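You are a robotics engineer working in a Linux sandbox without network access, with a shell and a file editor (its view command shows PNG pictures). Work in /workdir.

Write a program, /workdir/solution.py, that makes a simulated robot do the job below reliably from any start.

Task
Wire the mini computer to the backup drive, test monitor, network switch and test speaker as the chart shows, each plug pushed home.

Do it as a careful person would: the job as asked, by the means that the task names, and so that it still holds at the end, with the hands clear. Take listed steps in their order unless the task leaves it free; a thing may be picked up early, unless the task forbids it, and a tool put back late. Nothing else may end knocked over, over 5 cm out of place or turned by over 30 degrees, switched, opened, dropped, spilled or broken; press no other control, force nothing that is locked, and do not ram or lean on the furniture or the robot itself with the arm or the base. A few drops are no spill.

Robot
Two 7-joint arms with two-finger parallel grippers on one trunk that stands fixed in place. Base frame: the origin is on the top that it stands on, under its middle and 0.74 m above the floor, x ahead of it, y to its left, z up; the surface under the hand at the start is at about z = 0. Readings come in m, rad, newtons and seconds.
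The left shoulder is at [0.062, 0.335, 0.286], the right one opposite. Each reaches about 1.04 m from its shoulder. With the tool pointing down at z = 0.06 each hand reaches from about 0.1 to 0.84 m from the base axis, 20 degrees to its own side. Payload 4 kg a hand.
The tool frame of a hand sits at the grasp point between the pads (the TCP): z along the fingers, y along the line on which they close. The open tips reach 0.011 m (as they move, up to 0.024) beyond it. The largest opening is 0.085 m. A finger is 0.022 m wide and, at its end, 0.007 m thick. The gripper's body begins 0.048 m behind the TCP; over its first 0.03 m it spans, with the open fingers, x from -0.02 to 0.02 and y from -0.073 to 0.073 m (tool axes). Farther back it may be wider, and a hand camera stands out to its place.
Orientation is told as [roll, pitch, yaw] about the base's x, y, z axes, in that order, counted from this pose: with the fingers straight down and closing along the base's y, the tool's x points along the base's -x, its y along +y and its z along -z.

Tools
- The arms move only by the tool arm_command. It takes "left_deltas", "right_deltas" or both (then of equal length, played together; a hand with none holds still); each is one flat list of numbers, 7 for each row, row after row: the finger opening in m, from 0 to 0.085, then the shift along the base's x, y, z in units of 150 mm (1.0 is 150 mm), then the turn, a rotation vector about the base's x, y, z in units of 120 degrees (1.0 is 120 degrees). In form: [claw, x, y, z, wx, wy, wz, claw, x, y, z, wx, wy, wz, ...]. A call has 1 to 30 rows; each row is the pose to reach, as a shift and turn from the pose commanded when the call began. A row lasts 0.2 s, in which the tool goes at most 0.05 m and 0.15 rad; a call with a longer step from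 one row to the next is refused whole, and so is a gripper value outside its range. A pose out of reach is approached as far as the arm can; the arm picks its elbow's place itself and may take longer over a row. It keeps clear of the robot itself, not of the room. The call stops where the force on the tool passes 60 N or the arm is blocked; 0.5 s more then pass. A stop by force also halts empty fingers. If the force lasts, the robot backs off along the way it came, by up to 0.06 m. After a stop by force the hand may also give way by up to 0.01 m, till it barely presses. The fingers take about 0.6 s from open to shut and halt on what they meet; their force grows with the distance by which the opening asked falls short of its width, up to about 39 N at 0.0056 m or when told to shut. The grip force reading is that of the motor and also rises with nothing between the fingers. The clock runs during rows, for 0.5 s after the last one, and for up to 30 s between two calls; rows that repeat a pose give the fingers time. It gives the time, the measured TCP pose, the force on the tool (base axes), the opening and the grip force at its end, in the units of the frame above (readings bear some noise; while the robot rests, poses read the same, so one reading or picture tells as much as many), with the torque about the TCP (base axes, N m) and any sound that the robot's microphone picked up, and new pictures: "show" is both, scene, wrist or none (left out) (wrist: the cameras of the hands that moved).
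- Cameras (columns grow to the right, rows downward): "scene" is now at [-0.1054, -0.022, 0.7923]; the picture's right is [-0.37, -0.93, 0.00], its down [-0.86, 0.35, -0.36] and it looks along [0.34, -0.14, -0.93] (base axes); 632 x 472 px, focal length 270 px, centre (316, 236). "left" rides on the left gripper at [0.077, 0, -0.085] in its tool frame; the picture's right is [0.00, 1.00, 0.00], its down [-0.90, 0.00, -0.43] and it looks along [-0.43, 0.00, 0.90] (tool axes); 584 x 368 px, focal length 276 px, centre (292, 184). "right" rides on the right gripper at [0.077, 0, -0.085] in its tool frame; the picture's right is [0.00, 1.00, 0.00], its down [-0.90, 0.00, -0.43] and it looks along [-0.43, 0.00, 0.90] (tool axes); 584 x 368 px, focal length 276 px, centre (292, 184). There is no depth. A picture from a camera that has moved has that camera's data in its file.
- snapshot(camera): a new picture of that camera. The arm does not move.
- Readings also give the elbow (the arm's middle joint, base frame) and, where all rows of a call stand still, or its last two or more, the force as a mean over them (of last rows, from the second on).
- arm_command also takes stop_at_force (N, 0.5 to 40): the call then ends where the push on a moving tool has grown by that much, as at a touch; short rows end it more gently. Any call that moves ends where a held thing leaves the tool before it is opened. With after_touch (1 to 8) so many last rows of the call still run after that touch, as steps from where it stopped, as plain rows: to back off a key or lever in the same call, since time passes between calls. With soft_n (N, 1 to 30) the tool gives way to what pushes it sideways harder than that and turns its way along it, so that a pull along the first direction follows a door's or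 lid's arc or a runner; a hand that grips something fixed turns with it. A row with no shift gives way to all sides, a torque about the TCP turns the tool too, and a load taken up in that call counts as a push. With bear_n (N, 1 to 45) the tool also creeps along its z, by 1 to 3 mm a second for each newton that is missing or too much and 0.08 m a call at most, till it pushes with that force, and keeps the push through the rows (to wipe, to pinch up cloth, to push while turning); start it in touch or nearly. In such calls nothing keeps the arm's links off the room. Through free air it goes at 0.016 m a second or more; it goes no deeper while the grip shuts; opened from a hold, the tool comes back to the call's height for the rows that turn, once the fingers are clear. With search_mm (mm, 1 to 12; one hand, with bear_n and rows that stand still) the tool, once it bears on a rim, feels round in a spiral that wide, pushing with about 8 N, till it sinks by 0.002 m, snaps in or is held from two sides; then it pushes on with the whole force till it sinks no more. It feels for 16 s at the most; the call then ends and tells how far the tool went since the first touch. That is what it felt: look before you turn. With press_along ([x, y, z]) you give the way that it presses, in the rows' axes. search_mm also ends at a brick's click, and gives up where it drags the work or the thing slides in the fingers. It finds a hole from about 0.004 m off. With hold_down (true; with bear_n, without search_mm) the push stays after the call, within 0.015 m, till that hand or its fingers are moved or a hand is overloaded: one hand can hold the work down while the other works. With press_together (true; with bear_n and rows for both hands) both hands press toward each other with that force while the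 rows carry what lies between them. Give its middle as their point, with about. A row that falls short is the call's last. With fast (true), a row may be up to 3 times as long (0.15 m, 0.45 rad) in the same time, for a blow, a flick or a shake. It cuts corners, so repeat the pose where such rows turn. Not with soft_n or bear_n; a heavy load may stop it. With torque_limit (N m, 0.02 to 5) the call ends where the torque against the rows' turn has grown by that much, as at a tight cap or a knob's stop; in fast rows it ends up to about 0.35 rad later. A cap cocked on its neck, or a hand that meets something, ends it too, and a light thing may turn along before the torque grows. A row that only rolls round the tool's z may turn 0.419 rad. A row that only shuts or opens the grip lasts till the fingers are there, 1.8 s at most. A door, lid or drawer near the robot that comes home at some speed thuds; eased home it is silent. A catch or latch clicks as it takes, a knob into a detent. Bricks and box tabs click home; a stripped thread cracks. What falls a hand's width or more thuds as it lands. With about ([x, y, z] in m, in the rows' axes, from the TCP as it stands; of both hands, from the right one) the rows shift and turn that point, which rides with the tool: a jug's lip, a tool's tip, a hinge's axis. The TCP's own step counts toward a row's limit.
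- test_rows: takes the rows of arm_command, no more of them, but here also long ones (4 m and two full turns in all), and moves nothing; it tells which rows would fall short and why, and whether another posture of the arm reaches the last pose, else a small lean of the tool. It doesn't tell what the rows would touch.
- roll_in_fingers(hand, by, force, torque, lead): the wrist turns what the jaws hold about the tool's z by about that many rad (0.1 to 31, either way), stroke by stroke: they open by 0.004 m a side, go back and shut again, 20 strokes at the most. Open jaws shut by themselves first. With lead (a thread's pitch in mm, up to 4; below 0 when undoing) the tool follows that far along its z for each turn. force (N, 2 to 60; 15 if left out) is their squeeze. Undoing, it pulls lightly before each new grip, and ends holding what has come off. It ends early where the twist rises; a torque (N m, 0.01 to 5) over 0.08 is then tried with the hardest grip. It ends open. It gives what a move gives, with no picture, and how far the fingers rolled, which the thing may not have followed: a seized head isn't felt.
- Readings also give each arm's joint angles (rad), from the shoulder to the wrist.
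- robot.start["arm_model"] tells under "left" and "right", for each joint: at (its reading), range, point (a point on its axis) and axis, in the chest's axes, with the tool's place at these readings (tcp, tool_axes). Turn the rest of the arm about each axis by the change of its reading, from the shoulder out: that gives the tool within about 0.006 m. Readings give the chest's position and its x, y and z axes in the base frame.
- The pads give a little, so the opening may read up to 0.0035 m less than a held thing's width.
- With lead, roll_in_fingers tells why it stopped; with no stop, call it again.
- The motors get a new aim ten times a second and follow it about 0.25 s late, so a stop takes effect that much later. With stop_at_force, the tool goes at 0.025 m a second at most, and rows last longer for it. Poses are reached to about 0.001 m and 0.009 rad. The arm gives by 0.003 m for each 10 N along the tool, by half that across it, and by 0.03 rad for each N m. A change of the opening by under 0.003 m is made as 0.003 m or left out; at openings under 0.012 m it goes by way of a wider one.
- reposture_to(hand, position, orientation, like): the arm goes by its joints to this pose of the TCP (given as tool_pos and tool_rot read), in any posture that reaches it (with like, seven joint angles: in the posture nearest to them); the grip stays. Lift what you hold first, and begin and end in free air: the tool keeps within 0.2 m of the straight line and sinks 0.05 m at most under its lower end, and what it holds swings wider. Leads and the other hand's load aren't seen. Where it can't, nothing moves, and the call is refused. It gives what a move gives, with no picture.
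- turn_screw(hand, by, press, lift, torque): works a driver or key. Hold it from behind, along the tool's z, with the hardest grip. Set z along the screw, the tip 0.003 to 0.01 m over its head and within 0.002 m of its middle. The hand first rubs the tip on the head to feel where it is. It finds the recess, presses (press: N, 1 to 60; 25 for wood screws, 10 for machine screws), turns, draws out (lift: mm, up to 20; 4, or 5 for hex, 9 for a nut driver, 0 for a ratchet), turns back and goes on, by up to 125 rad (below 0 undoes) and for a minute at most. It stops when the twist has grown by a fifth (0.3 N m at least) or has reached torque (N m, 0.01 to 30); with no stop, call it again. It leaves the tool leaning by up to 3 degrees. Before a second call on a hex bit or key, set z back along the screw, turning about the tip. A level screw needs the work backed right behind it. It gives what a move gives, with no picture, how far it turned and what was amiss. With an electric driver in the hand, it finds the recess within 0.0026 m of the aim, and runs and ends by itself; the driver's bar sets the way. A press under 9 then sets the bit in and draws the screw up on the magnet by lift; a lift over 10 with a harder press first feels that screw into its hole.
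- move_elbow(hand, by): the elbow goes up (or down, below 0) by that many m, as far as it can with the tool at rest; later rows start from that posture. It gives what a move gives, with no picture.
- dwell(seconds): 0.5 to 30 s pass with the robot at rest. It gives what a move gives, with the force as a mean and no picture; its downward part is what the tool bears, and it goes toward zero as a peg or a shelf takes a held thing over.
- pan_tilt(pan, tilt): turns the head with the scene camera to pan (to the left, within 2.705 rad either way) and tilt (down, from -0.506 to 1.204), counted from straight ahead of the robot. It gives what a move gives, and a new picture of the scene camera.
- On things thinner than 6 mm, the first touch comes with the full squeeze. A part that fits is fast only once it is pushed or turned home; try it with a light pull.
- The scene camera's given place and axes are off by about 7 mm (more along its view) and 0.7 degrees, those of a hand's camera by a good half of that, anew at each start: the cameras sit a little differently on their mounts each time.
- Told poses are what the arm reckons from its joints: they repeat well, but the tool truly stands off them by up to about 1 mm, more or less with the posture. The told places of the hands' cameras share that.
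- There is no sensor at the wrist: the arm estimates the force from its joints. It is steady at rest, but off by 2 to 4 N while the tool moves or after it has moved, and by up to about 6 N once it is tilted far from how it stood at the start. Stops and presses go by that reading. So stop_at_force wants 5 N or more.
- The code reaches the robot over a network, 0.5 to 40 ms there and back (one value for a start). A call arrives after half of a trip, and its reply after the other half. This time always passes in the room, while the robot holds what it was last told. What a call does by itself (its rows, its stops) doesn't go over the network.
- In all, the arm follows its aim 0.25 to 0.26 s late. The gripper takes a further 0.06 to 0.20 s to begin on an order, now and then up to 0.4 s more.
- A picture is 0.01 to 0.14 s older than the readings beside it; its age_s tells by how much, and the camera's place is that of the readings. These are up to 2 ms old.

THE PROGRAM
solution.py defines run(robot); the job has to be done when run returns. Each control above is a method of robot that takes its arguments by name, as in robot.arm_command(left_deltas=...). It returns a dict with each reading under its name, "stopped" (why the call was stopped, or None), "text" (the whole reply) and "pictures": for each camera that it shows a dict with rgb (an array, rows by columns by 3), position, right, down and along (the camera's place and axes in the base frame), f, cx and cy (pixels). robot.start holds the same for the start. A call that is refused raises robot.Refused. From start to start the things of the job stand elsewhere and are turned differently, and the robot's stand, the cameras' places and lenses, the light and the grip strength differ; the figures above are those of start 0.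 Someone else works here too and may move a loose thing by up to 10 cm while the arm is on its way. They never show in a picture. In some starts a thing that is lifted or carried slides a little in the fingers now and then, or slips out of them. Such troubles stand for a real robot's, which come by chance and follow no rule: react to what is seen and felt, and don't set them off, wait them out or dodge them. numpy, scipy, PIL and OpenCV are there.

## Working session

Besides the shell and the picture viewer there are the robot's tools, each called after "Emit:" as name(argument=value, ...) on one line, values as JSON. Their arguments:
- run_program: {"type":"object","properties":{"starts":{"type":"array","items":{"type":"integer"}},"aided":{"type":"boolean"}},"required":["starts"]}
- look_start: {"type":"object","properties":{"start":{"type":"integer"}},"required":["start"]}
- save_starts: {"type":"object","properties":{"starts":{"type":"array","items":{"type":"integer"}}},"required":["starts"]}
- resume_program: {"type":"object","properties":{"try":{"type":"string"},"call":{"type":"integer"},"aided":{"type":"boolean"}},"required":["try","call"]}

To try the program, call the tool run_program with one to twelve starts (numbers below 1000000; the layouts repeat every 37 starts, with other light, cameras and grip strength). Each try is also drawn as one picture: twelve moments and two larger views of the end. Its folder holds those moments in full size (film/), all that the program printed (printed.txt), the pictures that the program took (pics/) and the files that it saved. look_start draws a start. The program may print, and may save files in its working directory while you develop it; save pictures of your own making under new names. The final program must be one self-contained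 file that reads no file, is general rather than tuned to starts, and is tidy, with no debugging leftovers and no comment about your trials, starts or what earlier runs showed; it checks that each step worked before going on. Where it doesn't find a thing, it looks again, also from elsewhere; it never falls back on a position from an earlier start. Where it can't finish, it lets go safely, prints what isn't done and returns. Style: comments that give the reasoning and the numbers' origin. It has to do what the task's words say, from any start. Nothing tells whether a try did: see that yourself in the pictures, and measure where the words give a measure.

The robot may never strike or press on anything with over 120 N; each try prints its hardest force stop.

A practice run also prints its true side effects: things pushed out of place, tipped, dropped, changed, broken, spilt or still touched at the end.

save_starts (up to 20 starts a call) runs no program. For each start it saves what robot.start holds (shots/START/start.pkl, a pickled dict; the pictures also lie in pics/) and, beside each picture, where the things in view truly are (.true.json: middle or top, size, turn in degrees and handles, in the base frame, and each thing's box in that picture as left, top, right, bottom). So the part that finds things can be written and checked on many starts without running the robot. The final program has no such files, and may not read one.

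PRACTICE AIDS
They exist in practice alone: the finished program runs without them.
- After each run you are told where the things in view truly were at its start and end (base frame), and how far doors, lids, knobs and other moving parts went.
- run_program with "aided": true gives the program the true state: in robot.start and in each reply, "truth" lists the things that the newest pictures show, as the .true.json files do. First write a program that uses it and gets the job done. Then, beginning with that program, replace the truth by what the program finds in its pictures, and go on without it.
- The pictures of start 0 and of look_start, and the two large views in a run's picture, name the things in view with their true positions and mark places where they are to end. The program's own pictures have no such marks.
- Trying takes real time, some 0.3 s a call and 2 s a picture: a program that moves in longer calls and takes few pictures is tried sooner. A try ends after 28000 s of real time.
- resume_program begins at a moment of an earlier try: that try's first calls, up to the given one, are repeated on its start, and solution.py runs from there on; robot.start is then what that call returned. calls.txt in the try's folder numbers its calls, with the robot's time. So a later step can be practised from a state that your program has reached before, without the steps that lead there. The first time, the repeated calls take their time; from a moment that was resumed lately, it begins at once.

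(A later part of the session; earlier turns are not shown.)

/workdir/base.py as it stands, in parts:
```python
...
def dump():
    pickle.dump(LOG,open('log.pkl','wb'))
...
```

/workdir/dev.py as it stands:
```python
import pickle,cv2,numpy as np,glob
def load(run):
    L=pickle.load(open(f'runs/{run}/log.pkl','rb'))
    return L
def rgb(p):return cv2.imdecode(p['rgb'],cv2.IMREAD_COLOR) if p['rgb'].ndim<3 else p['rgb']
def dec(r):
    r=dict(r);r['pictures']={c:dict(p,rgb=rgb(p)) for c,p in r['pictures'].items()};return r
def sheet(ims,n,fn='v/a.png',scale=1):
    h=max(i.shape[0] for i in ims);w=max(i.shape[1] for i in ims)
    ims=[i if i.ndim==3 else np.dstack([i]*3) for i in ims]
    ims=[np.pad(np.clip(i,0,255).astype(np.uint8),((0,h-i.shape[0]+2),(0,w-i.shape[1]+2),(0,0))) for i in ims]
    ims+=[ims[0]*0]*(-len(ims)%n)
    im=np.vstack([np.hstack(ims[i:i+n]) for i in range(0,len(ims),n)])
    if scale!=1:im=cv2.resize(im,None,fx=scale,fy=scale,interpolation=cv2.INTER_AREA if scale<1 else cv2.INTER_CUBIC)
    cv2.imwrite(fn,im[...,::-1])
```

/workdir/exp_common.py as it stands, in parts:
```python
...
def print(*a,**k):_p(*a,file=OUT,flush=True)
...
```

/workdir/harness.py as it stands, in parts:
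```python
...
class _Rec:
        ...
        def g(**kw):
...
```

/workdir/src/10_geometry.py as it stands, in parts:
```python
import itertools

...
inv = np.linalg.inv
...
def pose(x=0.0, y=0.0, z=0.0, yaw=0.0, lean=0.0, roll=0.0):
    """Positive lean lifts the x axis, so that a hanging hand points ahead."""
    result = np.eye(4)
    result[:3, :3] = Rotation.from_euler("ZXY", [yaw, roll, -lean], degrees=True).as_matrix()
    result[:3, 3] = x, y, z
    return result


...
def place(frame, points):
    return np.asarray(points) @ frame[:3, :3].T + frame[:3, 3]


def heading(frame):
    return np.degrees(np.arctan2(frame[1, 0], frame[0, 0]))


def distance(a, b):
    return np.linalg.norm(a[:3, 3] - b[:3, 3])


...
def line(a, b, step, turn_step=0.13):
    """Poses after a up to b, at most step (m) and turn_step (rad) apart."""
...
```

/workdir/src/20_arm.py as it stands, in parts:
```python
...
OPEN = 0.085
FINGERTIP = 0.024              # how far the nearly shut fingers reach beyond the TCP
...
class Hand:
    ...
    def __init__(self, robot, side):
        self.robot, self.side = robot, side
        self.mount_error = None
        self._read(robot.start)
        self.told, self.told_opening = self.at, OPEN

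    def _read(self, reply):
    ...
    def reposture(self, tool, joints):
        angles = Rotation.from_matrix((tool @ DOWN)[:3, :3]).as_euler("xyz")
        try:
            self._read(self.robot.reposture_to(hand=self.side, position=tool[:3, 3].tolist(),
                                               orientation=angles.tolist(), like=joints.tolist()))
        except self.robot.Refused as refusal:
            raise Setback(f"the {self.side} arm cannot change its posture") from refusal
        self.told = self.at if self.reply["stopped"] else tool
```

View /workdir/v/a.png

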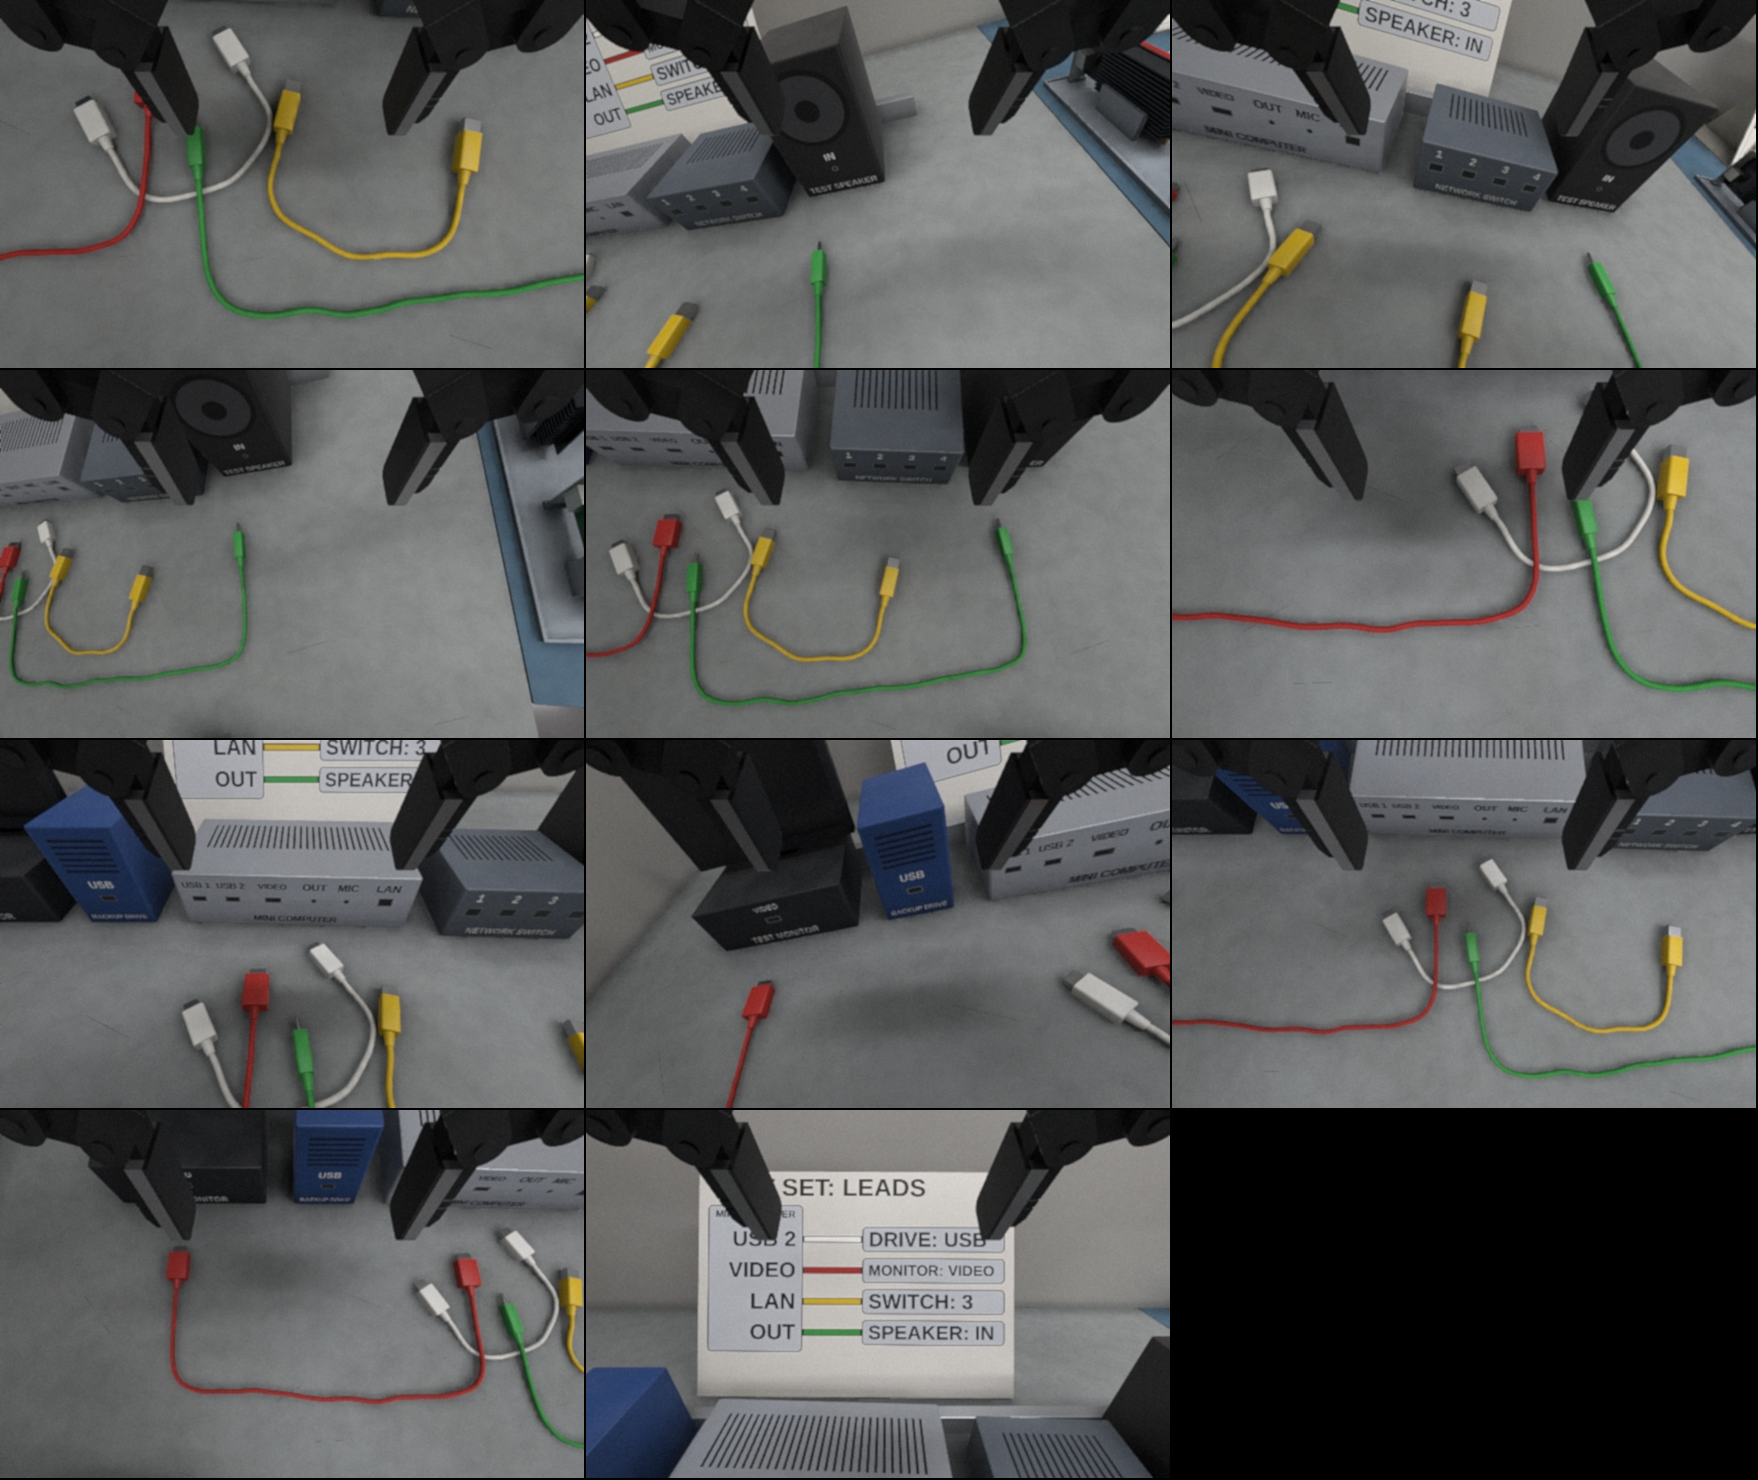

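```bash
cd /workdir
cat > src/30_facts.py <<'E'
# ------------------------------------------------------ the things of the job
# Sizes as measured in close pictures of the hand cameras.
Lead = collections.namedtuple("Lead", "width height tip tip_width tip_height")
LEADS = {"white": Lead(0.017, 0.011, 0.009, 0.012, 0.0045),
         "red": Lead(0.021, 0.012, 0.009, 0.014, 0.0045),
         "yellow": Lead(0.014, 0.013, 0.013, 0.0117, 0.008),
         "green": Lead(0.011, 0.011, 0.014, 0.0035, 0.0035)}
BODY = 0.030            # length of every plug's body
SOCKET_HEIGHT, LABEL_HEIGHT, NAME_HEIGHT = 0.036, 0.052, 0.011

# A socket: its lead, its place to the left of the front's middle, its label's type size.
Socket = collections.namedtuple("Socket", "lead left type_size")
# A device: the name on its front with its type size, +1 for light print and -1 for dark,
# its sockets by label, and its solid parts as (front, back, width, top).
Device = collections.namedtuple("Device", "name type_size ink sockets boxes")
DEVICES = {
    "computer": Device("MINI COMPUTER", 0.0107, -1, {
        "USB 1": Socket("white", 0.094, 0.0091), "USB 2": Socket("white", 0.062, 0.0091),
        "VIDEO": Socket("red", 0.022, 0.0086), "OUT": Socket("green", -0.018, 0.0108),
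        "MIC": Socket("green", -0.050, 0.0108), "LAN": Socket("yellow", -0.088, 0.0108)},
        [(0, 0.12, 0.232, 0.064)]),
    "drive": Device("BACKUP DRIVE", 0.0077, 1, {"USB": Socket("white", 0, 0.0108)},
                    [(0, 0.12, 0.072, 0.11)]),
    "monitor": Device("TEST MONITOR", 0.0108, 1, {"VIDEO": Socket("red", 0, 0.0086)},
                      [(0, 0.12, 0.14, 0.062), (0.04, 0.12, 0.2, 0.202)]),
    "switch": Device("NETWORK SWITCH", 0.0093, 1, {
        str(n + 1): Socket("yellow", 0.048 - 0.032 * n, 0.0108) for n in range(4)},
        [(0, 0.12, 0.132, 0.062)]),
    "speaker": Device("TEST SPEAKER", 0.0102, 1, {"IN": Socket("green", 0, 0.0108)},
                      [(0, 0.12, 0.092, 0.15)])}


E
cat > src/40_camera.py <<'E'
# ----------------------------------------------------------------- pictures
CAMERA_PLACE = np.array([0.077, 0.0, -0.085])   # in the tool frame
CAMERA_AXIS = np.array([-0.43, 0.0, 0.903])


def blur(image, sigma):
    return cv2.GaussianBlur(image, (0, 0), sigma)


def nudge(values):
    """The small motion given by three shifts and a rotation vector."""
    result = np.eye(4)
    result[:3, :3] = Rotation.from_rotvec(values[3:]).as_matrix()
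    result[:3, 3] = values[:3]
    return result


class View:
    """The picture that a hand has just taken, with the true place of its camera."""

    def __init__(self, hand):
        picture = hand.reply["pictures"][hand.side]
        told = np.eye(4)
        told[:3] = np.c_[picture["right"], picture["down"], picture["along"], picture["position"]]
        self.camera = told if hand.mount_error is None else told @ hand.mount_error
        # A pixel's middle lies half a pixel beyond its index.
        self.lens = np.array([[picture["f"], 0, picture["cx"] - 0.5],
                              [0, picture["f"], picture["cy"] - 0.5], [0, 0, 1]])
        self.tool = hand.at
        self.rgb = np.asarray(picture["rgb"], np.float32)
        self.grey = self.rgb.mean(2)
        self.free = np.ones_like(self.grey)     # 0 where the hand hides the scene
        half = hand.opening / 2
        tip = FINGERTIP - 0.013 * (hand.opening / OPEN) ** 2.7
        for side in (1, -1):
            pad = [(0.011, y, z) for y in (half, half + 0.008) for z in (tip, tip - 0.04)]
            links = [(0.0135, half + 0.001, tip - 0.036), (0.0135, half + 0.016, tip - 0.034),
                     (0.02, half + 0.002, tip - 0.046), (0.02, half + 0.035, tip - 0.05),
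                     (0.02, 0.005, -0.075), (0.02, 0.07, -0.07)]
            for part in (pad, links):
                self.hide(place(self.tool, np.r_[part, np.multiply(part, [-1, 1, 1])] * [1, side, 1]))

    def hide(self, corners):
        """Marks what lies behind the convex solid with these corners, with 2 pixels to spare."""
        outline = cv2.convexHull(np.round(self.pixels(corners)).astype(np.int32))
        cv2.fillConvexPoly(self.free, outline, 0)
        cv2.polylines(self.free, [outline], True, 0, 3)

    def pixels(self, points):
        seen = place(inv(self.camera), points) @ self.lens.T
        return seen[..., :2] / np.maximum(seen[..., 2:], 0.005)

    def sample(self, image, pixels):
        pixels = pixels.astype(np.float32)
        flat = pixels.reshape(-1, pixels.shape[-2], 2)
        values = cv2.remap(image, flat, None, cv2.INTER_LINEAR, borderMode=cv2.BORDER_REPLICATE)
        return values.reshape(pixels.shape[:-1] + image.shape[2:])

    def flatten(self, image, frame, corner, right, down, shape, border=cv2.BORDER_CONSTANT):
        """A plane seen square on: its first pixel and its pixel steps are given in a frame."""
        plane = (inv(self.camera) @ frame)[:3] @ np.c_[[*right, 0], [*down, 0], [*corner, 1]]
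        return cv2.warpPerspective(image, self.lens @ plane, (shape[1], shape[0]), borderMode=border,
                                   flags=cv2.INTER_LINEAR | cv2.WARP_INVERSE_MAP)


def pad_edges():
    """Points on edges of the wide open pads, the edges' directions, and the way to the background."""
    edges = [((-0.0104, 0.0426, -0.022), (-0.0104, 0.0426, 0.005), (-1, -1, 0), 16),
             ((-0.005, 0.0426, 0.011), (0.005, 0.0426, 0.011), (0, -1, 0), 12),
             ((0.0097, 0.0438, 0.0097), (0.0097, 0.049, 0.0097), (0, 0, 1), 6)]
    rows = [np.array([point, np.subtract(b, a), out]) * [1, side, 1]
            for side in (1, -1) for a, b, out, count in edges for point in np.linspace(a, b, count)]
    return np.transpose(rows, (1, 0, 2))


def mount_error(view):
    """How the camera sits off its told place, from the black pads against the table, or None.

    The told place is off by up to 8 mm, more than a socket forgives. Fitted to the
    pads, the camera is right just where the plugs are held.
    """
    points, along, out = pad_edges()
    tool = inv(view.camera) @ view.tool
    shade = np.log(blur(view.grey, 0.6) + 10)

    def pixels(error, spots=points):
        seen = place(inv(nudge(error)) @ tool, spots) @ view.lens.T
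        return seen[:, :2] / seen[:, 2:]

    error = np.zeros(6)
    normal = (pixels(error, points + 0.01 * along) - pixels(error))[:, ::-1] * [1, -1]
    normal *= np.sign(((pixels(error, points + 0.001 * out) - pixels(error)) * normal).sum(1))[:, None]
    normal /= np.linalg.norm(normal, axis=1)[:, None]

    def rise(at, span):
        return view.sample(shade, at + span * normal) - view.sample(shade, at - span * normal)

    # First a search over the whole range of the mount, then a fit to the edges themselves.
    shifts = np.array(list(itertools.product(np.arange(-0.012, 0.0121, 0.001), repeat=3)))
    seen = (place(tool, points) - shifts[:, None]) @ view.lens.T
    error[:3] = shifts[rise(seen[..., :2] / seen[..., 2:], 2.0).sum(1).argmax()]
    for reach in (4, 2.5, 2.5):
        steps = np.arange(-reach, reach, 0.1)[:, None]
        slope = rise(pixels(error) + steps[..., None] * normal, 0.7)
        weight = np.clip(slope - 0.6 * slope.max(0), 0, None) + 1e-9
        edge = pixels(error) + normal * ((weight * steps).sum(0) / weight.sum(0))[:, None]
        # Edges scatter by 0.2 pixel; the mount's turn is known to about 0.005 rad.
        fit = optimize.least_squares(
            lambda e: np.r_[((pixels(e) - edge) * normal).sum(1) / 0.2, e[3:] / 0.005],
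            error, x_scale=0.001, loss="cauchy")
        error = fit.x
    return nudge(error) if np.mean(np.abs(fit.fun) < 2) > 0.7 else None


E
sed -i 's/^import itertools/import collections\nimport functools\nimport itertools/' src/10_geometry.py
cat > off.py <<'E'
import glob,os
for f in sorted(glob.glob('/workdir/src/[1-6]*.py')):exec(compile(open(f).read(),f,'exec'))
from dev import *
np.set_printoptions(precision=3,suppress=True,linewidth=200)
class FH(Hand):
    def __init__(s,rep,side=None,err=None):
        rep=dec(rep);s.side=side or list(rep['pictures'])[0];s._read(rep);s.mount_error=err
def ps(T):
    e=Rotation.from_matrix(T[:3,:3]).as_euler('ZXY',degrees=True)
    return '(%.1f %.1f %.1f | y%.1f l%.1f r%.1f)'%(*(T[:3,3]*1000),e[0],-e[2],e[1])
def views(run):
    "list of (n,tag,View,reply) with calibrated mounts"
    E={};out=[]
    for n,name,kw,r in load(run)[1:]:
        if r['pictures']:
            h=FH(r)
            if E.get(h.side) is None:E[h.side]=mount_error(View(h))
            h.mount_error=E[h.side];out.append((n,r.get('tag'),View(h),r))
    return out
SURV=['007_start%d'%k for k in (1,4,9,11,14,15,17,19)]
E
cat > t3.py <<'E'
from off import *
import time
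ims=[]
for run in SURV:
    E={}
    for n,name,kw,r in load(run)[1:]:
        if r.get('tag') in('cal','plugs','chart'):
            h=FH(r);t=time.time();e=mount_error(View(h))
            if r['tag']=='cal':E[h.side]=e
            X=np.array([-.025,0,.019]);s=''
            if e is not None and E[h.side] is not None:
                h.mount_error=e;a=View(h).pixels(place(h.at,X));h.mount_error=E[h.side];s=(a-View(h).pixels(place(h.at,X))).round(2)
            if r['tag']=='cal':print('\n',run,h.side,None if e is None else (e[:3,3]*1000).round(1),None if e is None else np.degrees(Rotation.from_matrix(e[:3,:3]).as_rotvec()).round(2),end=' ')
            else:print(s if e is not None else None,end=' ')
            if r['tag']=='cal' and len(ims)<1:
                h.mount_error=e;v=View(h);ims.append(v.rgb*1.6+(1-v.free[...,None])*[40,0,0])
print(time.time()-t)
L=pickle.load(open('runs/006_start0/log.pkl','rb'))
e=nudge(np.r_[np.array([-6.5,-.4,-4.5])/1000,np.radians([.087,-.123,.028])])
for s,t,r in L:
    if t in('pre_green','grip_yellow','in_red','home_green','lift_red') and t not in E:
        E[t]=1;v=View(FH(r,s,e));ims.append(v.rgb*1.6+(1-v.free[...,None])*[40,0,0])
sheet([i[::-1,::-1] for i in ims],3)
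E
python3 t3.py
```

```text
 007_start1 right [-4.7  1.5 -8.4] [-0.16 -0.01  0.32] [-0.59 -0.42] [-0.33 -0.2 ] 
 007_start1 left [ 1.8 -0.2  3.6] [-0.07  0.07 -0.38] [0.51 0.58] [0.03 0.04] [0.88 1.48] 
 007_start4 right [ 0.4  1.9 -2.6] [-0.35 -0.09  0.13] [ 0.56 -0.35] [ 0.56 -0.11] 
 007_start4 left [-1.  -1.7  3.1] [-0.55  0.23  0.03] [0.64 0.25] [-0.43  0.62] [0.38 2.95] 
 007_start9 right [-0.7 -2.9  2.9] [-0.6   0.04  0.32] [-0.67 -0.45] [0.35 0.45] 
 007_start9 left [-2.6  2.3  0.3] [ 0.12  0.08 -0.64] [ 0.37 -0.86] [ 0.27 -0.63] [0.24 0.22] 
 007_start11 right [-1.1 -2.   3.5] [-0.83 -0.04 -0.21] None None 
 007_start11 left None None None   
 007_start14 right [ 0.2 -1.2 -5.1] [ 0.02 -0.05 -0.03] None [ 0.25 -0.36] 
 007_start14 left [-0.1 -2.6  1.3] [-0.08  0.19 -0.08] [0.78 0.49] [ 0.42 -0.07] [ 1.03 -0.57] 
 007_start15 right [2.1 1.5 3.2] [-0.55  0.01 -0.25] [-0.27  1.09] [-0.33  0.69] 
 007_start15 left [ 1.   0.5 -4. ] [-0.5   0.26  0.48] [0.26 1.33] None [0.43 0.2 ] 
 007_start17 right [ 2.7 -3.1  3.3] [-0.31 -0.05 -0.29] [0.01 0.36] [0.39 0.33] 
 007_start17 left [1.9 3.7 8.5] [ 0.03  0.62 -0.08] [-0.04 -1.24] [ 0.41 -0.7 ] [ 0.03 -0.15] 
 007_start19 right [-1.7 -4.3 -7.4] [-0.03  0.27  0.31] [-0.65  0.12] [-0.68  0.01] 
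 007_start19 left [1.3 2.6 2.9] [-0.16  0.23  0.45] [0.13 0.4 ] [0.14 0.37] [ 0.63 -0.44] 0.05678224563598633
```

View /workdir/v/a.png

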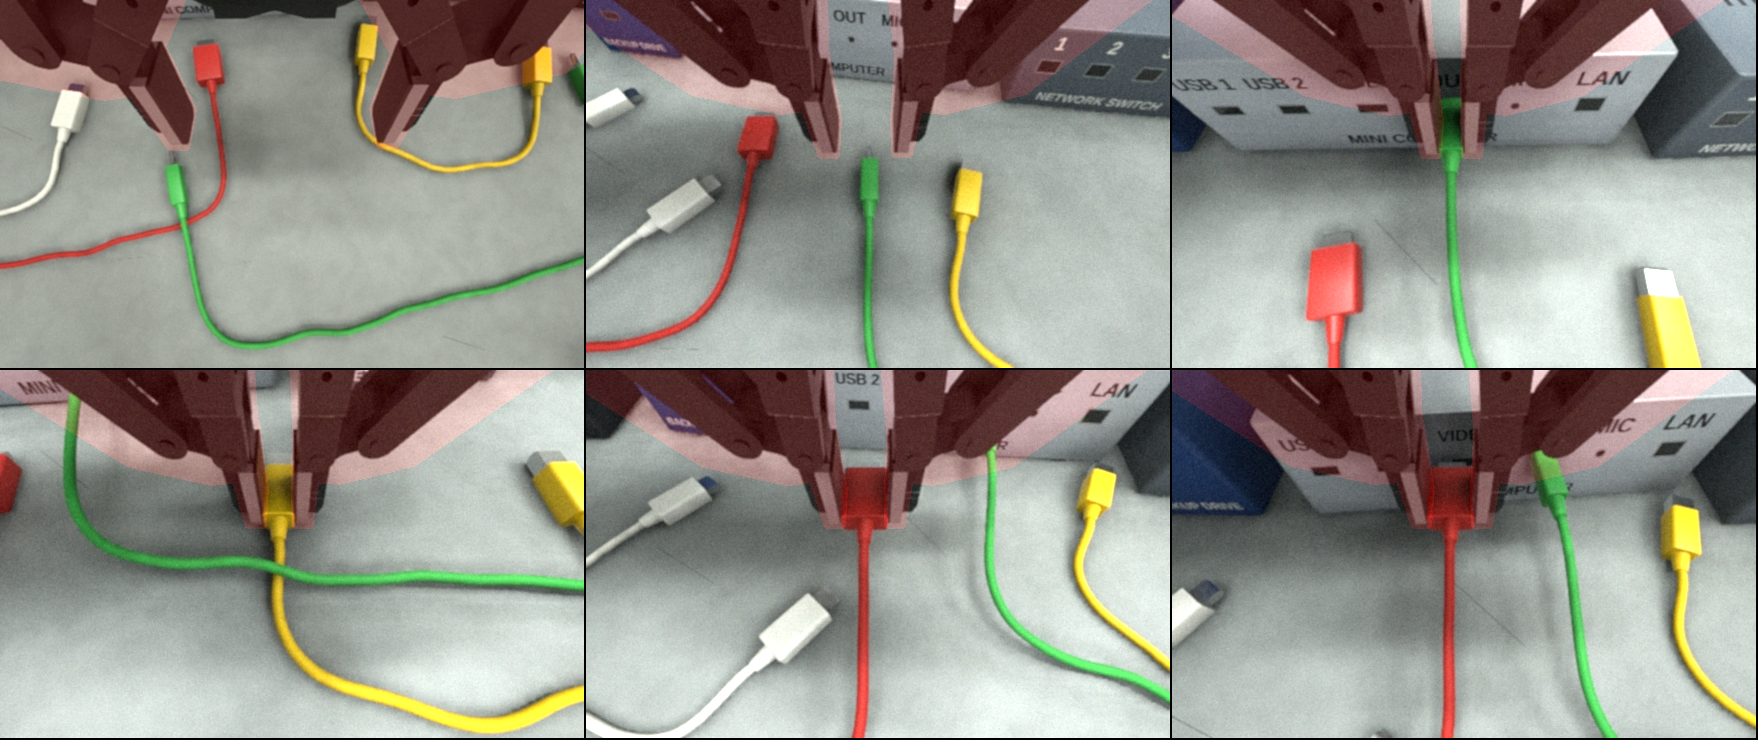

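```bash
cd /workdir && cat > src/40_camera.py <<'E'
# ----------------------------------------------------------------- pictures
CAMERA_PLACE = np.array([0.077, 0.0, -0.085])   # in the tool frame
CAMERA_AXIS = np.array([-0.43, 0.0, 0.903])


def blur(image, sigma):
    return cv2.GaussianBlur(image, (0, 0), sigma)


def nudge(values):
    """The small motion given by three shifts and a rotation vector."""
    result = np.eye(4)
    result[:3, :3] = Rotation.from_rotvec(values[3:]).as_matrix()
    result[:3, 3] = values[:3]
    return result


class View:
    """The picture that a hand has just taken, and where its camera was."""

    def __init__(self, hand):
        picture = hand.reply["pictures"][hand.side]
        self.tool = hand.at
        if hand.mount is None:
            self.camera = np.eye(4)
            self.camera[:3] = np.c_[picture["right"], picture["down"], picture["along"], picture["position"]]
        else:
            self.camera = self.tool @ hand.mount
        # A pixel's middle lies half a pixel beyond its index.
        self.lens = np.array([[picture["f"], 0, picture["cx"] - 0.5],
                              [0, picture["f"], picture["cy"] - 0.5], [0, 0, 1]])
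        self.rgb = np.asarray(picture["rgb"], np.float32)
        self.grey = self.rgb.mean(2)
        self.free = np.ones_like(self.grey)     # 0 where the hand hides the scene
        half = hand.opening / 2
        tip = FINGERTIP - 0.013 * (hand.opening / OPEN) ** 2.7    # the fingers shorten as they open
        pad = [(0.011, half, tip), (0.011, half + 0.008, tip), (0.011, half, tip - 0.04),
               (0.011, half + 0.013, tip - 0.02), (0.011, half + 0.013, tip - 0.04)]
        inner_link = [(0.0195, half + y, tip - 0.041) for y in (0.002, 0.013)] + [
            (0.0195, y, -0.078) for y in (0.006, 0.022)]
        outer_link = [(0.0135, half + 0.002, tip - 0.036), (0.007, half + 0.036, tip - 0.047),
                      (0.007, 0.067 + half / 6, -0.075), (0.007, 0.02, -0.078)]
        for part, side in itertools.product((pad, inner_link, outer_link), (1, -1)):
            self.hide(place(self.tool, np.r_[part, np.multiply(part, [-1, 1, 1])] * [1, side, 1]))

    def hide(self, corners):
        """Marks what lies behind the convex solid with these corners, with a pixel to spare."""
        outline = cv2.convexHull(np.round(self.pixels(corners)).astype(np.int32))
        cv2.fillConvexPoly(self.free, outline, 0)
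        cv2.polylines(self.free, [outline], True, 0, 2)

    def pixels(self, points):
        seen = place(inv(self.camera), points) @ self.lens.T
        return seen[..., :2] / np.maximum(seen[..., 2:], 0.005)

    def flatten(self, image, frame, corner, right, down, shape):
        """A plane seen square on: its first pixel and its pixel steps are given in a frame."""
        plane = (inv(self.camera) @ frame)[:3] @ np.c_[[*right, 0], [*down, 0], [*corner, 1]]
        return cv2.warpPerspective(image, self.lens @ plane, (shape[1], shape[0]),
                                   flags=cv2.INTER_LINEAR | cv2.WARP_INVERSE_MAP)


def sample(image, pixels):
    flat = pixels.astype(np.float32).reshape(-1, pixels.shape[-2], 2)
    values = cv2.remap(image, flat, None, cv2.INTER_LINEAR, borderMode=cv2.BORDER_REPLICATE)
    return values.reshape(pixels.shape[:-1] + image.shape[2:])


def pad_edges():
    """Points on edges of the wide open pads, the edges' directions, and the way to the background."""
    edges = [((-0.0104, 0.0426, -0.022), (-0.0104, 0.0426, 0.005), (-1, -1, 0), 16),
             ((-0.005, 0.0426, 0.011), (0.005, 0.0426, 0.011), (0, -1, 0), 12),
             ((0.0097, 0.0438, 0.0097), (0.0097, 0.049, 0.0097), (0, 0, 1), 6)]
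    rows = [np.array([point, np.subtract(b, a), out]) * [1, side, 1]
            for side in (1, -1) for a, b, out, count in edges for point in np.linspace(a, b, count)]
    return np.transpose(rows, (1, 0, 2))


def fit_mount(views):
    """The camera's pose in the tool frame, from the black pads against the table, or None.

    The told place is off by up to 9 mm, more than a socket forgives. Fitted to the
    pads, the camera is right just where the plugs are held. In the mean of
    several views the pads stay sharp and what lies behind them fades.
    """
    points, along, out = pad_edges()
    told, lens = inv(views[0].tool) @ views[0].camera, views[0].lens
    shade = np.mean([view.grey for view in views], axis=0)

    def pixels(error, spots=points):
        seen = place(inv(told @ nudge(error)), spots) @ lens.T
        return seen[:, :2] / seen[:, 2:]

    error = np.zeros(6)
    normal = (pixels(error, points + 0.01 * along) - pixels(error))[:, ::-1] * [1, -1]
    normal *= np.sign(((pixels(error, points + 0.001 * out) - pixels(error)) * normal).sum(1))[:, None]
    normal /= np.linalg.norm(normal, axis=1)[:, None]

    def rise(image, at, span):
        return sample(image, at + span * normal) - sample(image, at - span * normal)

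    # First a search over the whole range of the mount, then a fit to the edges themselves.
    shifts = np.array(list(itertools.product(np.arange(-0.014, 0.0141, 0.001), repeat=3)))
    seen = (place(inv(told), points) - shifts[:, None]) @ lens.T
    error[:3] = shifts[rise(np.log(shade + 10), seen[..., :2] / seen[..., 2:], 2.0).sum(1).argmax()]
    for reach in (4, 3, 3):
        steps = np.arange(-reach, reach, 0.1)[:, None]
        slope = rise(shade, pixels(error) + steps[..., None] * normal, 0.7)
        weight = np.clip(slope - 0.6 * slope.max(0), 0, None) + 1e-9
        edge = pixels(error) + normal * ((weight * steps).sum(0) / weight.sum(0))[:, None]
        # Edges scatter by 0.2 pixel; the mount's turn is known to about 0.005 rad.
        fit = optimize.least_squares(
            lambda e: np.r_[((pixels(e) - edge) * normal).sum(1) / 0.2, e[3:] / 0.005],
            error, x_scale=0.001, loss="cauchy")
        error = fit.x
    return told @ nudge(error) if np.mean(np.abs(fit.fun) < 2) > 0.85 else None


E
sed -i 's/self.mount_error = None/self.mount = None    # the camera in the tool frame, once it has been measured/' src/20_arm.py
cat > src/45_print.py <<'E'
# ------------------------------------------------------------ reading print
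# Widths of bold sans-serif letters, in type sizes; digits are 0.556 wide.
LETTER_WIDTHS = {letter: width for letters, width in [
    ("ABCDHKNRU", 0.722), ("EPSV", 0.667), ("FLT", 0.611), ("GO", 0.778), ("I ", 0.278),
    ("M", 0.833), ("W", 0.944), (":", 0.333)] for letter in letters}


@functools.lru_cache(None)
def letter_image(letter):
    """A letter drawn at a type size of 100 pixels: capitals are 69 high, with strokes of 14."""
    cell = np.zeros((100, round(100 * LETTER_WIDTHS.get(letter, 0.556))), np.uint8)
    if letter == ":":
        cell[34:48, 10:24] = cell[70:84, 10:24] = 1
    elif letter == "I":
        cell[15:84, 7:21] = 1
    elif letter == "1":
        cell[15:84, 24:38] = cell[73:84, 7:52] = 1
        cv2.line(cell, (29, 21), (10, 33), 1, 10)
    elif letter != " ":
        thin = cv2.putText(np.zeros((200, 200), np.uint8), letter, (20, 160), cv2.FONT_HERSHEY_SIMPLEX, 5, 255, 3)
        x, y, width, height = cv2.boundingRect(thin)
        gap = 7 if letter in "ATVW" else 11
        strokes = cv2.resize(thin[y:y + height, x:x + width], (cell.shape[1] - 2 * gap, 58),
                             interpolation=cv2.INTER_AREA)
        cell[21:79, gap:-gap] = strokes > 60
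        cell = cv2.dilate(cell, cv2.getStructuringElement(cv2.MORPH_ELLIPSE, (13, 11)))
    return cell.astype(np.float32)


def text_image(text):
    return np.hstack([letter_image(letter) for letter in text])


def stamp(canvas, image, column, row, scale):
    """Adds an image to the canvas, shrunk by scale and centred on a place between pixels."""
    middle = (np.array(image.shape[::-1]) - 1) / 2 + 100
    soft = blur(np.pad(image, 100), 0.45 / scale)
    canvas += cv2.warpAffine(soft, np.c_[np.eye(2) * scale, [column, row] - scale * middle], canvas.shape[::-1])


def detail(image, weight, sigma):
    """What stands out from its surroundings, going only by the weighted pixels."""
    return (image - blur(image * weight, sigma) / (blur(weight, sigma) + 1e-3)) * weight


# -------------------------------------------------------------- the devices
FRONT_TOP, FRONT_BOTTOM = 0.058, 0.004      # the strip of a front that bears print and sockets


@functools.lru_cache(None)
def front_image(name, grain):
    """The print and the sockets on a device's front, with pixels of that size."""
    device = DEVICES[name]
    columns = int((device.boxes[0][2] - 0.004) / grain / 2) * 2 + 1
    canvas = np.zeros((round((FRONT_TOP - FRONT_BOTTOM) / grain) + 1, columns), np.float32)

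    def draw(image, left, height, pixel):
        stamp(canvas, image, columns // 2 - left / grain, (FRONT_TOP - height) / grain, pixel / grain)

    draw(device.ink * text_image(device.name), 0, NAME_HEIGHT, device.type_size / 100)
    y, x = np.abs(np.mgrid[-100:101, -100:101]) * 0.0001
    for label, socket in device.sockets.items():
        draw(device.ink * text_image(label), socket.left, LABEL_HEIGHT, socket.type_size / 100)
        # The hole is 0.3 mm wider all round than its plug, in a grey rim of 1.1 mm.
        lead = LEADS[socket.lead]
        outside = (np.hypot(x, y) - lead.tip_width / 2 if socket.lead == "green"
                   else np.maximum(x - lead.tip_width / 2, y - lead.tip_height / 2))
        hole, rim = (-1.0, -0.1) if device.ink < 0 else (-0.2, 0.4)
        draw(np.select([outside < 0.0003, outside < 0.0014], [hole, rim]).astype(np.float32),
             socket.left, SOCKET_HEIGHT, 0.0001)
    return blur(canvas, 0.0005 / grain)


def front_match(view, name, frame):
    """How like the device's front the picture is if it stands there (1 at best), and the share in sight."""
    grain = 0.0005
    model = front_image(name, grain)
    plane = frame, (0, grain * (model.shape[1] // 2), FRONT_TOP), (0, -grain, 0), (0, 0, -grain), model.shape
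    free = view.flatten(view.free, *plane)
    seen = view.flatten(view.grey, *plane)
    seen, expected = detail(seen, free, 5), detail(model, free, 5)
    # Levelling the contrast keeps a cable or a glint from outweighing the print.
    seen /= np.sqrt(blur(seen ** 2, 8) + 0.5 * (seen ** 2).sum() / (free.sum() + 1) + 1)
    expected /= np.sqrt(blur(expected ** 2, 8) + 0.01)
    match = (seen * expected).sum() / np.sqrt((seen ** 2).sum() * (expected ** 2).sum() + 1)
    return match, (free * np.abs(model)).sum() / np.abs(model).sum()


def fit_front(view, name, frame):
    """Refines a device's pose on the table; gives the pose, the match and the share in sight."""
    def moved(values):
        return frame @ pose(values[0] / 1000, values[1] / 1000, yaw=values[2])

    fit = optimize.minimize(lambda values: -front_match(view, name, moved(values))[0], np.zeros(3),
                            method="Nelder-Mead", options={
                                "initial_simplex": np.r_[np.zeros((1, 3)), np.diag([1, 0.7, 1])],
                                "xatol": 0.03, "fatol": 1e-3})
    return moved(fit.x), *front_match(view, name, moved(fit.x))


def search_front(view, name, around, depth, width, turn):
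    """Looks for a device within +- depth, width and turn of a pose; gives what fit_front gives."""
    grain = 0.001
    model = front_image(name, grain)
    model = model - blur(model, 2.5)
    model /= np.sqrt(blur(model ** 2, 4) + 0.01)
    seen = detail(view.grey, view.free, 2.5)
    seen /= np.sqrt(blur(seen ** 2, 4) + 30)
    slide = int(width / grain)
    shape = model.shape[0], model.shape[1] + 2 * slide
    found = []
    for yaw, ahead in itertools.product(np.linspace(-turn, turn, int(turn / 1.5) + 1),
                                        np.arange(-depth, depth + 1e-6, 0.002)):
        frame = around @ pose(ahead, yaw=yaw)
        strip = view.flatten(seen, frame, (0, grain * (shape[1] // 2), FRONT_TOP), (0, -grain, 0),
                             (0, 0, -grain), shape)
        scores = cv2.matchTemplate(strip, model, cv2.TM_CCORR)[0]
        found.append((scores.max(), frame @ pose(y=grain * (slide - scores.argmax()))))
    found.sort(key=lambda item: -item[0])
    distinct = []
    for _, frame in found:
        if len(distinct) < 3 and all(distance(frame, other) > 0.006 for other in distinct):
            distinct.append(frame)
    return max((fit_front(view, name, frame) for frame in distinct), key=lambda fit: fit[1] * fit[2] ** 0.5)


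E
cat > off.py <<'E'
import glob,os
for f in sorted(glob.glob('/workdir/src/[1-8]*.py')):exec(compile(open(f).read(),f,'exec'))
from dev import *
np.set_printoptions(precision=3,suppress=True,linewidth=200)
class FH(Hand):
    def __init__(s,rep,side=None,mount=None):
        rep=dec(rep);s.side=side or list(rep['pictures'])[0];s._read(rep);s.mount=mount
def ps(T):
    e=Rotation.from_matrix(T[:3,:3]).as_euler('ZXY',degrees=True)
    return '(%.1f %.1f %.1f | y%.1f l%.1f r%.1f)'%(*(T[:3,3]*1000),e[0],-e[2],e[1])
def views(run):
    "list of (n,tag,View,reply) with calibrated mounts"
    L=[(n,r,FH(r)) for n,name,kw,r in load(run)[1:] if r['pictures']];M={}
    for side in('left','right'):
        V=[View(h) for n,r,h in L if h.side==side and (r.get('tag') in('cal','plugs','chart') if run<'008' else r.get('tag')=='cal')]
        M[side]=fit_mount(V) if V else None
        if V and M[side] is None:print('no mount',run,side)
    for n,r,h in L:h.mount=M[h.side]
    return [(n,r.get('tag'),View(h),r) for n,r,h in L]
def old(run):
    L=pickle.load(open(f'runs/{run}/log.pkl','rb'))
    M=pickle.load(open('m0.pkl','rb'))
    return [(i,t,View(FH(r,s,M[s])),r) for i,(s,t,r) in enumerate(L)]
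def tdev(rep,name):
    for t in rep['truth']:
        if name in t['name'] and 'yaw' in t and 'plug' not in t['name']:return pose(*t['centre'][:2],yaw=t['yaw']+90)@pose(-.06)
def tplugs(rep,col):
    return [pose(*t['centre'][:2],t['centre'][2],yaw=t['yaw']+90)@pose(.015-LEADS[col].tip/2) for t in rep['truth'] if t['name']==col+' plug']
SURV=['007_start%d'%k for k in (1,4,9,11,14,15,17,19)]
E
cat > t3.py <<'E'
from off import *
L=pickle.load(open('runs/004_start0/log.pkl','rb'))
M={side:fit_mount([View(FH(r,s)) for s,t,r in L if s==side and t=='cal']) for side in('left','right')}
pickle.dump(M,open('m0.pkl','wb'));print(M)
V=old('003_start0');ims=[]
for name,i,g in(('computer',3,pose(.446,-.052,yaw=-3)),('drive',9,pose(.454,.125,yaw=-4)),('monitor',10,pose(.45,.29,yaw=0)),('switch',11,pose(.428,-.254,yaw=-1)),('speaker',12,pose(.447,-.402,yaw=-11))):
    v=V[i][2];f,m,sh=search_front(v,name,g@pose(-.06),.03,.03,12);print(name,ps(f@pose(.06)),m,sh)
    gr=.00025;model=front_image(name,gr)
    pl=f,(0,gr*(model.shape[1]//2),FRONT_TOP),(0,-gr,0),(0,0,-gr),model.shape
    s=v.flatten(v.grey,*pl);fr=v.flatten(v.free,*pl);s=s*220/s.max();m=model*DEVICES[name].ink
    ims.append(np.vstack([np.dstack([s+(1-fr)*40,s,s]),np.dstack([s*.7+np.clip(m,0,1)*130,s*.7,s*.7+np.clip(-m,0,1)*400])]))
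sheet([ims[0],np.hstack(ims[1:3]),np.hstack(ims[3:])],1)
E
time python3 t3.py
```

```text
{'left': array([[-0.002, -0.903, -0.429,  0.079],
       [ 1.   , -0.003,  0.   , -0.006],
       [-0.002, -0.429,  0.903, -0.088],
       [ 0.   ,  0.   ,  0.   ,  1.   ]]), 'right': array([[-0.003, -0.903, -0.43 ,  0.078],
       [ 1.   , -0.002, -0.002,  0.001],
       [ 0.001, -0.43 ,  0.903, -0.083],
       [ 0.   ,  0.   ,  0.   ,  1.   ]])}
computer (445.2 -51.4 0.0 | y-2.6 l-0.0 r0.0) 0.8574878 0.59958243
drive (453.6 124.3 0.0 | y-3.9 l-0.0 r0.0) 0.8891264 1.0
monitor (432.7 296.0 0.0 | y5.8 l-0.0 r0.0) 0.7660829 1.0
switch (428.4 -254.1 0.0 | y-0.9 l-0.0 r0.0) 0.8898643 0.96040225
speaker (447.5 -402.2 0.0 | y-10.4 l-0.0 r0.0) 0.8351499 0.9535983
real	0m3.668s
user	0m3.614s
sys	0m0.196s
```

View /workdir/v/a.png

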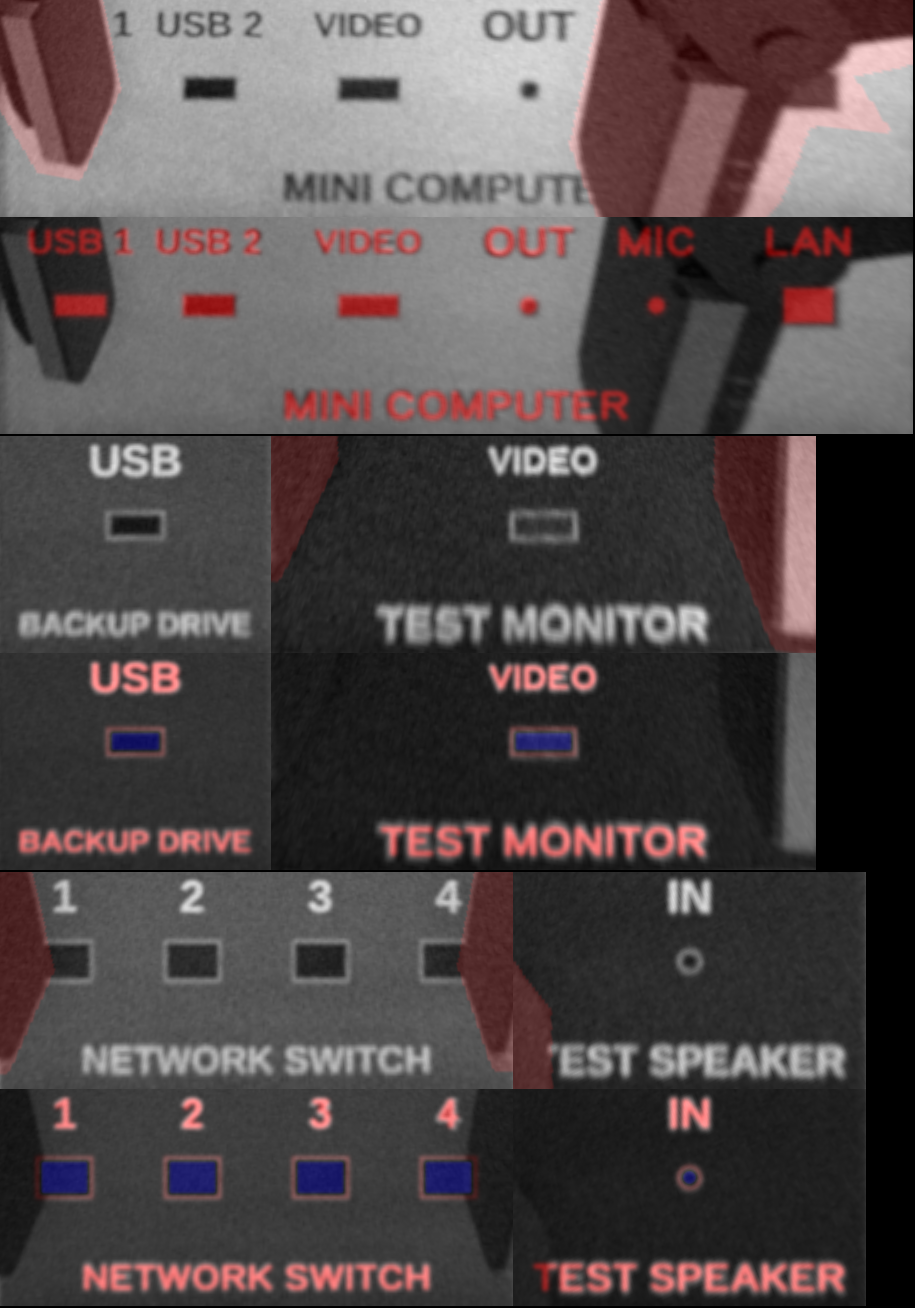

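```bash
cd /workdir && cat > t4.py <<'E'
from off import *
import time
for run in SURV:
    for n,tag,v,r in views(run):
        if tag!='dev':continue
        s=f'{run[4:]} #{n}';t=time.time()
        ty={7:-.4,11:-.2,28:0,32:.22}[n]
        for name in DEVICES:
            T=tdev(r,name)
            if abs({'computer':-.08,'drive':.1,'monitor':.26,'switch':-.29,'speaker':-.43}[name]-ty)>.25:continue
            f,m,sh=search_front(v,name,pose(.36,ty),.07,.2,15)
            if T is not None:
                d=inv(T@pose(.06))@f@pose(.06);ok=np.linalg.norm(d[:2,3])<.005
                s+=f' | {name[:3]} {m:.2f}/{sh:.2f} '+(f'({d[0,3]*1000:.1f},{d[1,3]*1000:.1f},{heading(d):.1f})' if ok else f'WRONG[{T[1,3]-ty:.2f}]')
            else:s+=f' | {name[:3]} {m:.2f}/{sh:.2f} ?'
        print(s,'%.0fs'%(time.time()-t))
E
time python3 t4.py
```

```text
start1 #7 | swi 0.61/1.00 (0.9,-0.2,0.1) | spe 0.64/1.00 (1.3,-0.9,-0.7) 1s
start1 #11 | com 0.78/0.61 (0.7,0.7,0.3) | swi 0.73/1.00 (0.8,1.0,0.0) | spe 0.61/1.00 (1.0,1.3,0.3) 3s
start1 #28 | com 0.82/1.00 (0.9,-0.3,0.1) | dri 0.79/1.00 (1.0,0.3,-0.1) 2s
start1 #32 | dri 0.87/1.00 (0.9,0.1,0.2) | mon 0.72/1.00 (1.6,1.0,0.4) 2s
start4 #7 | swi 0.81/1.00 (1.4,1.7,-0.1) | spe 0.82/1.00 (1.2,0.7,-0.7) 1s
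start4 #11 | com 0.79/0.93 (0.6,1.4,0.0) | swi 0.70/1.00 (1.7,0.6,0.1) | spe 0.29/1.00 ? 3s
start4 #28 | com 0.76/1.00 (-1.0,2.4,-0.2) | dri 0.78/1.00 (-1.0,0.9,-0.4) 2s
start4 #32 | dri 0.80/1.00 (-1.4,2.8,0.0) | mon 0.66/1.00 (-1.0,1.7,0.1) 2s
start9 #7 | swi 0.77/1.00 (2.8,0.2,-0.2) | spe 0.86/0.88 (3.0,0.1,0.2) 1s
start9 #11 | com 0.72/0.89 (3.0,0.5,-0.2) | swi 0.71/1.00 (3.3,-1.5,-0.1) | spe 0.25/1.00 ? 3s
start9 #28 | com 0.77/1.00 (1.3,-0.5,-0.4) | dri 0.84/1.00 (1.6,0.3,-0.1) 2s
start9 #32 | dri 0.30/1.00 WRONG[-0.20] | mon 0.79/1.00 (1.6,0.4,-0.1) 2s
start11 #7 | swi 0.82/1.00 (-0.3,-0.6,-0.1) | spe 0.84/1.00 (-0.2,0.5,0.3) 1s
start11 #11 | com 0.82/1.00 (-0.3,0.2,0.3) | swi 0.73/1.00 (-0.2,-0.1,-0.0) | spe 0.29/1.00 ? 3s
start11 #28 | com 0.77/0.84 (-0.3,1.1,0.5) | dri 0.78/1.00 (-0.4,0.6,0.2) 2s
start11 #32 | dri 0.80/1.00 (-0.5,1.9,0.6) | mon 0.69/1.00 (-0.2,0.6,-0.2) 2s
start14 #7 | swi 0.60/1.00 (1.4,2.2,0.2) | spe 0.70/1.00 (2.5,1.3,0.2) 1s
start14 #11 | com 0.78/0.65 (0.7,0.3,0.4) | swi 0.74/1.00 (1.0,-0.0,0.0) | spe 0.58/1.00 (2.4,0.7,0.9) 3s
start14 #28 | com 0.79/1.00 (0.5,0.6,0.1) | dri 0.74/1.00 (0.1,0.7,0.1) 2s
start14 #32 | dri 0.78/1.00 (0.3,1.0,-0.1) | mon 0.59/1.00 (0.5,1.7,0.4) 2s
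start15 #7 | swi 0.76/1.00 (0.9,0.7,0.0) | spe 0.81/1.00 (0.4,-0.4,-0.1) 1s
start15 #11 | com 0.82/1.00 (0.0,-1.2,0.0) | swi 0.76/1.00 (-0.4,-1.2,0.1) | spe 0.28/1.00 WRONG[-0.26] 3s
start15 #28 | com 0.80/1.00 (0.4,0.3,-0.1) | dri 0.85/1.00 (1.2,-0.3,-0.2) 2s
start15 #32 | dri 0.85/1.00 (0.7,0.0,0.1) | mon 0.74/1.00 (1.1,0.1,-0.1) 2s
start17 #7 | swi 0.77/1.00 (3.0,-0.1,0.4) | spe 0.84/1.00 (2.2,-1.2,-0.3) 1s
start17 #11 | com 0.70/0.90 (2.5,0.8,0.3) | swi 0.71/1.00 (2.6,-1.7,0.2) | spe 0.24/1.00 ? 3s
start17 #28 | com 0.76/0.99 (1.3,-0.3,0.0) | dri 0.79/1.00 (1.1,-0.1,-0.5) 2s
start17 #32 | dri 0.83/0.87 (1.5,-0.5,-0.3) | mon 0.68/1.00 (2.0,0.1,0.1) 2s
start19 #7 | swi 0.75/1.00 (1.0,2.2,0.7) | spe 0.83/1.00 (1.6,1.0,-0.5) 1s
start19 #11 | com 0.84/0.63 (0.3,1.1,0.4) | swi 0.83/1.00 (1.0,-0.1,0.3) | spe 0.70/1.00 (1.6,0.2,0.3) 3s
start19 #28 | com 0.84/1.00 (0.9,0.7,-0.2) | dri 0.82/1.00 (1.3,0.3,-0.4) 2s
start19 #32 | dri 0.87/1.00 (0.4,-0.2,-0.4) | mon 0.70/1.00 (1.9,1.0,0.2) 2s
real	1m12.940s
user	1m12.654s
sys	0m0.534s
```

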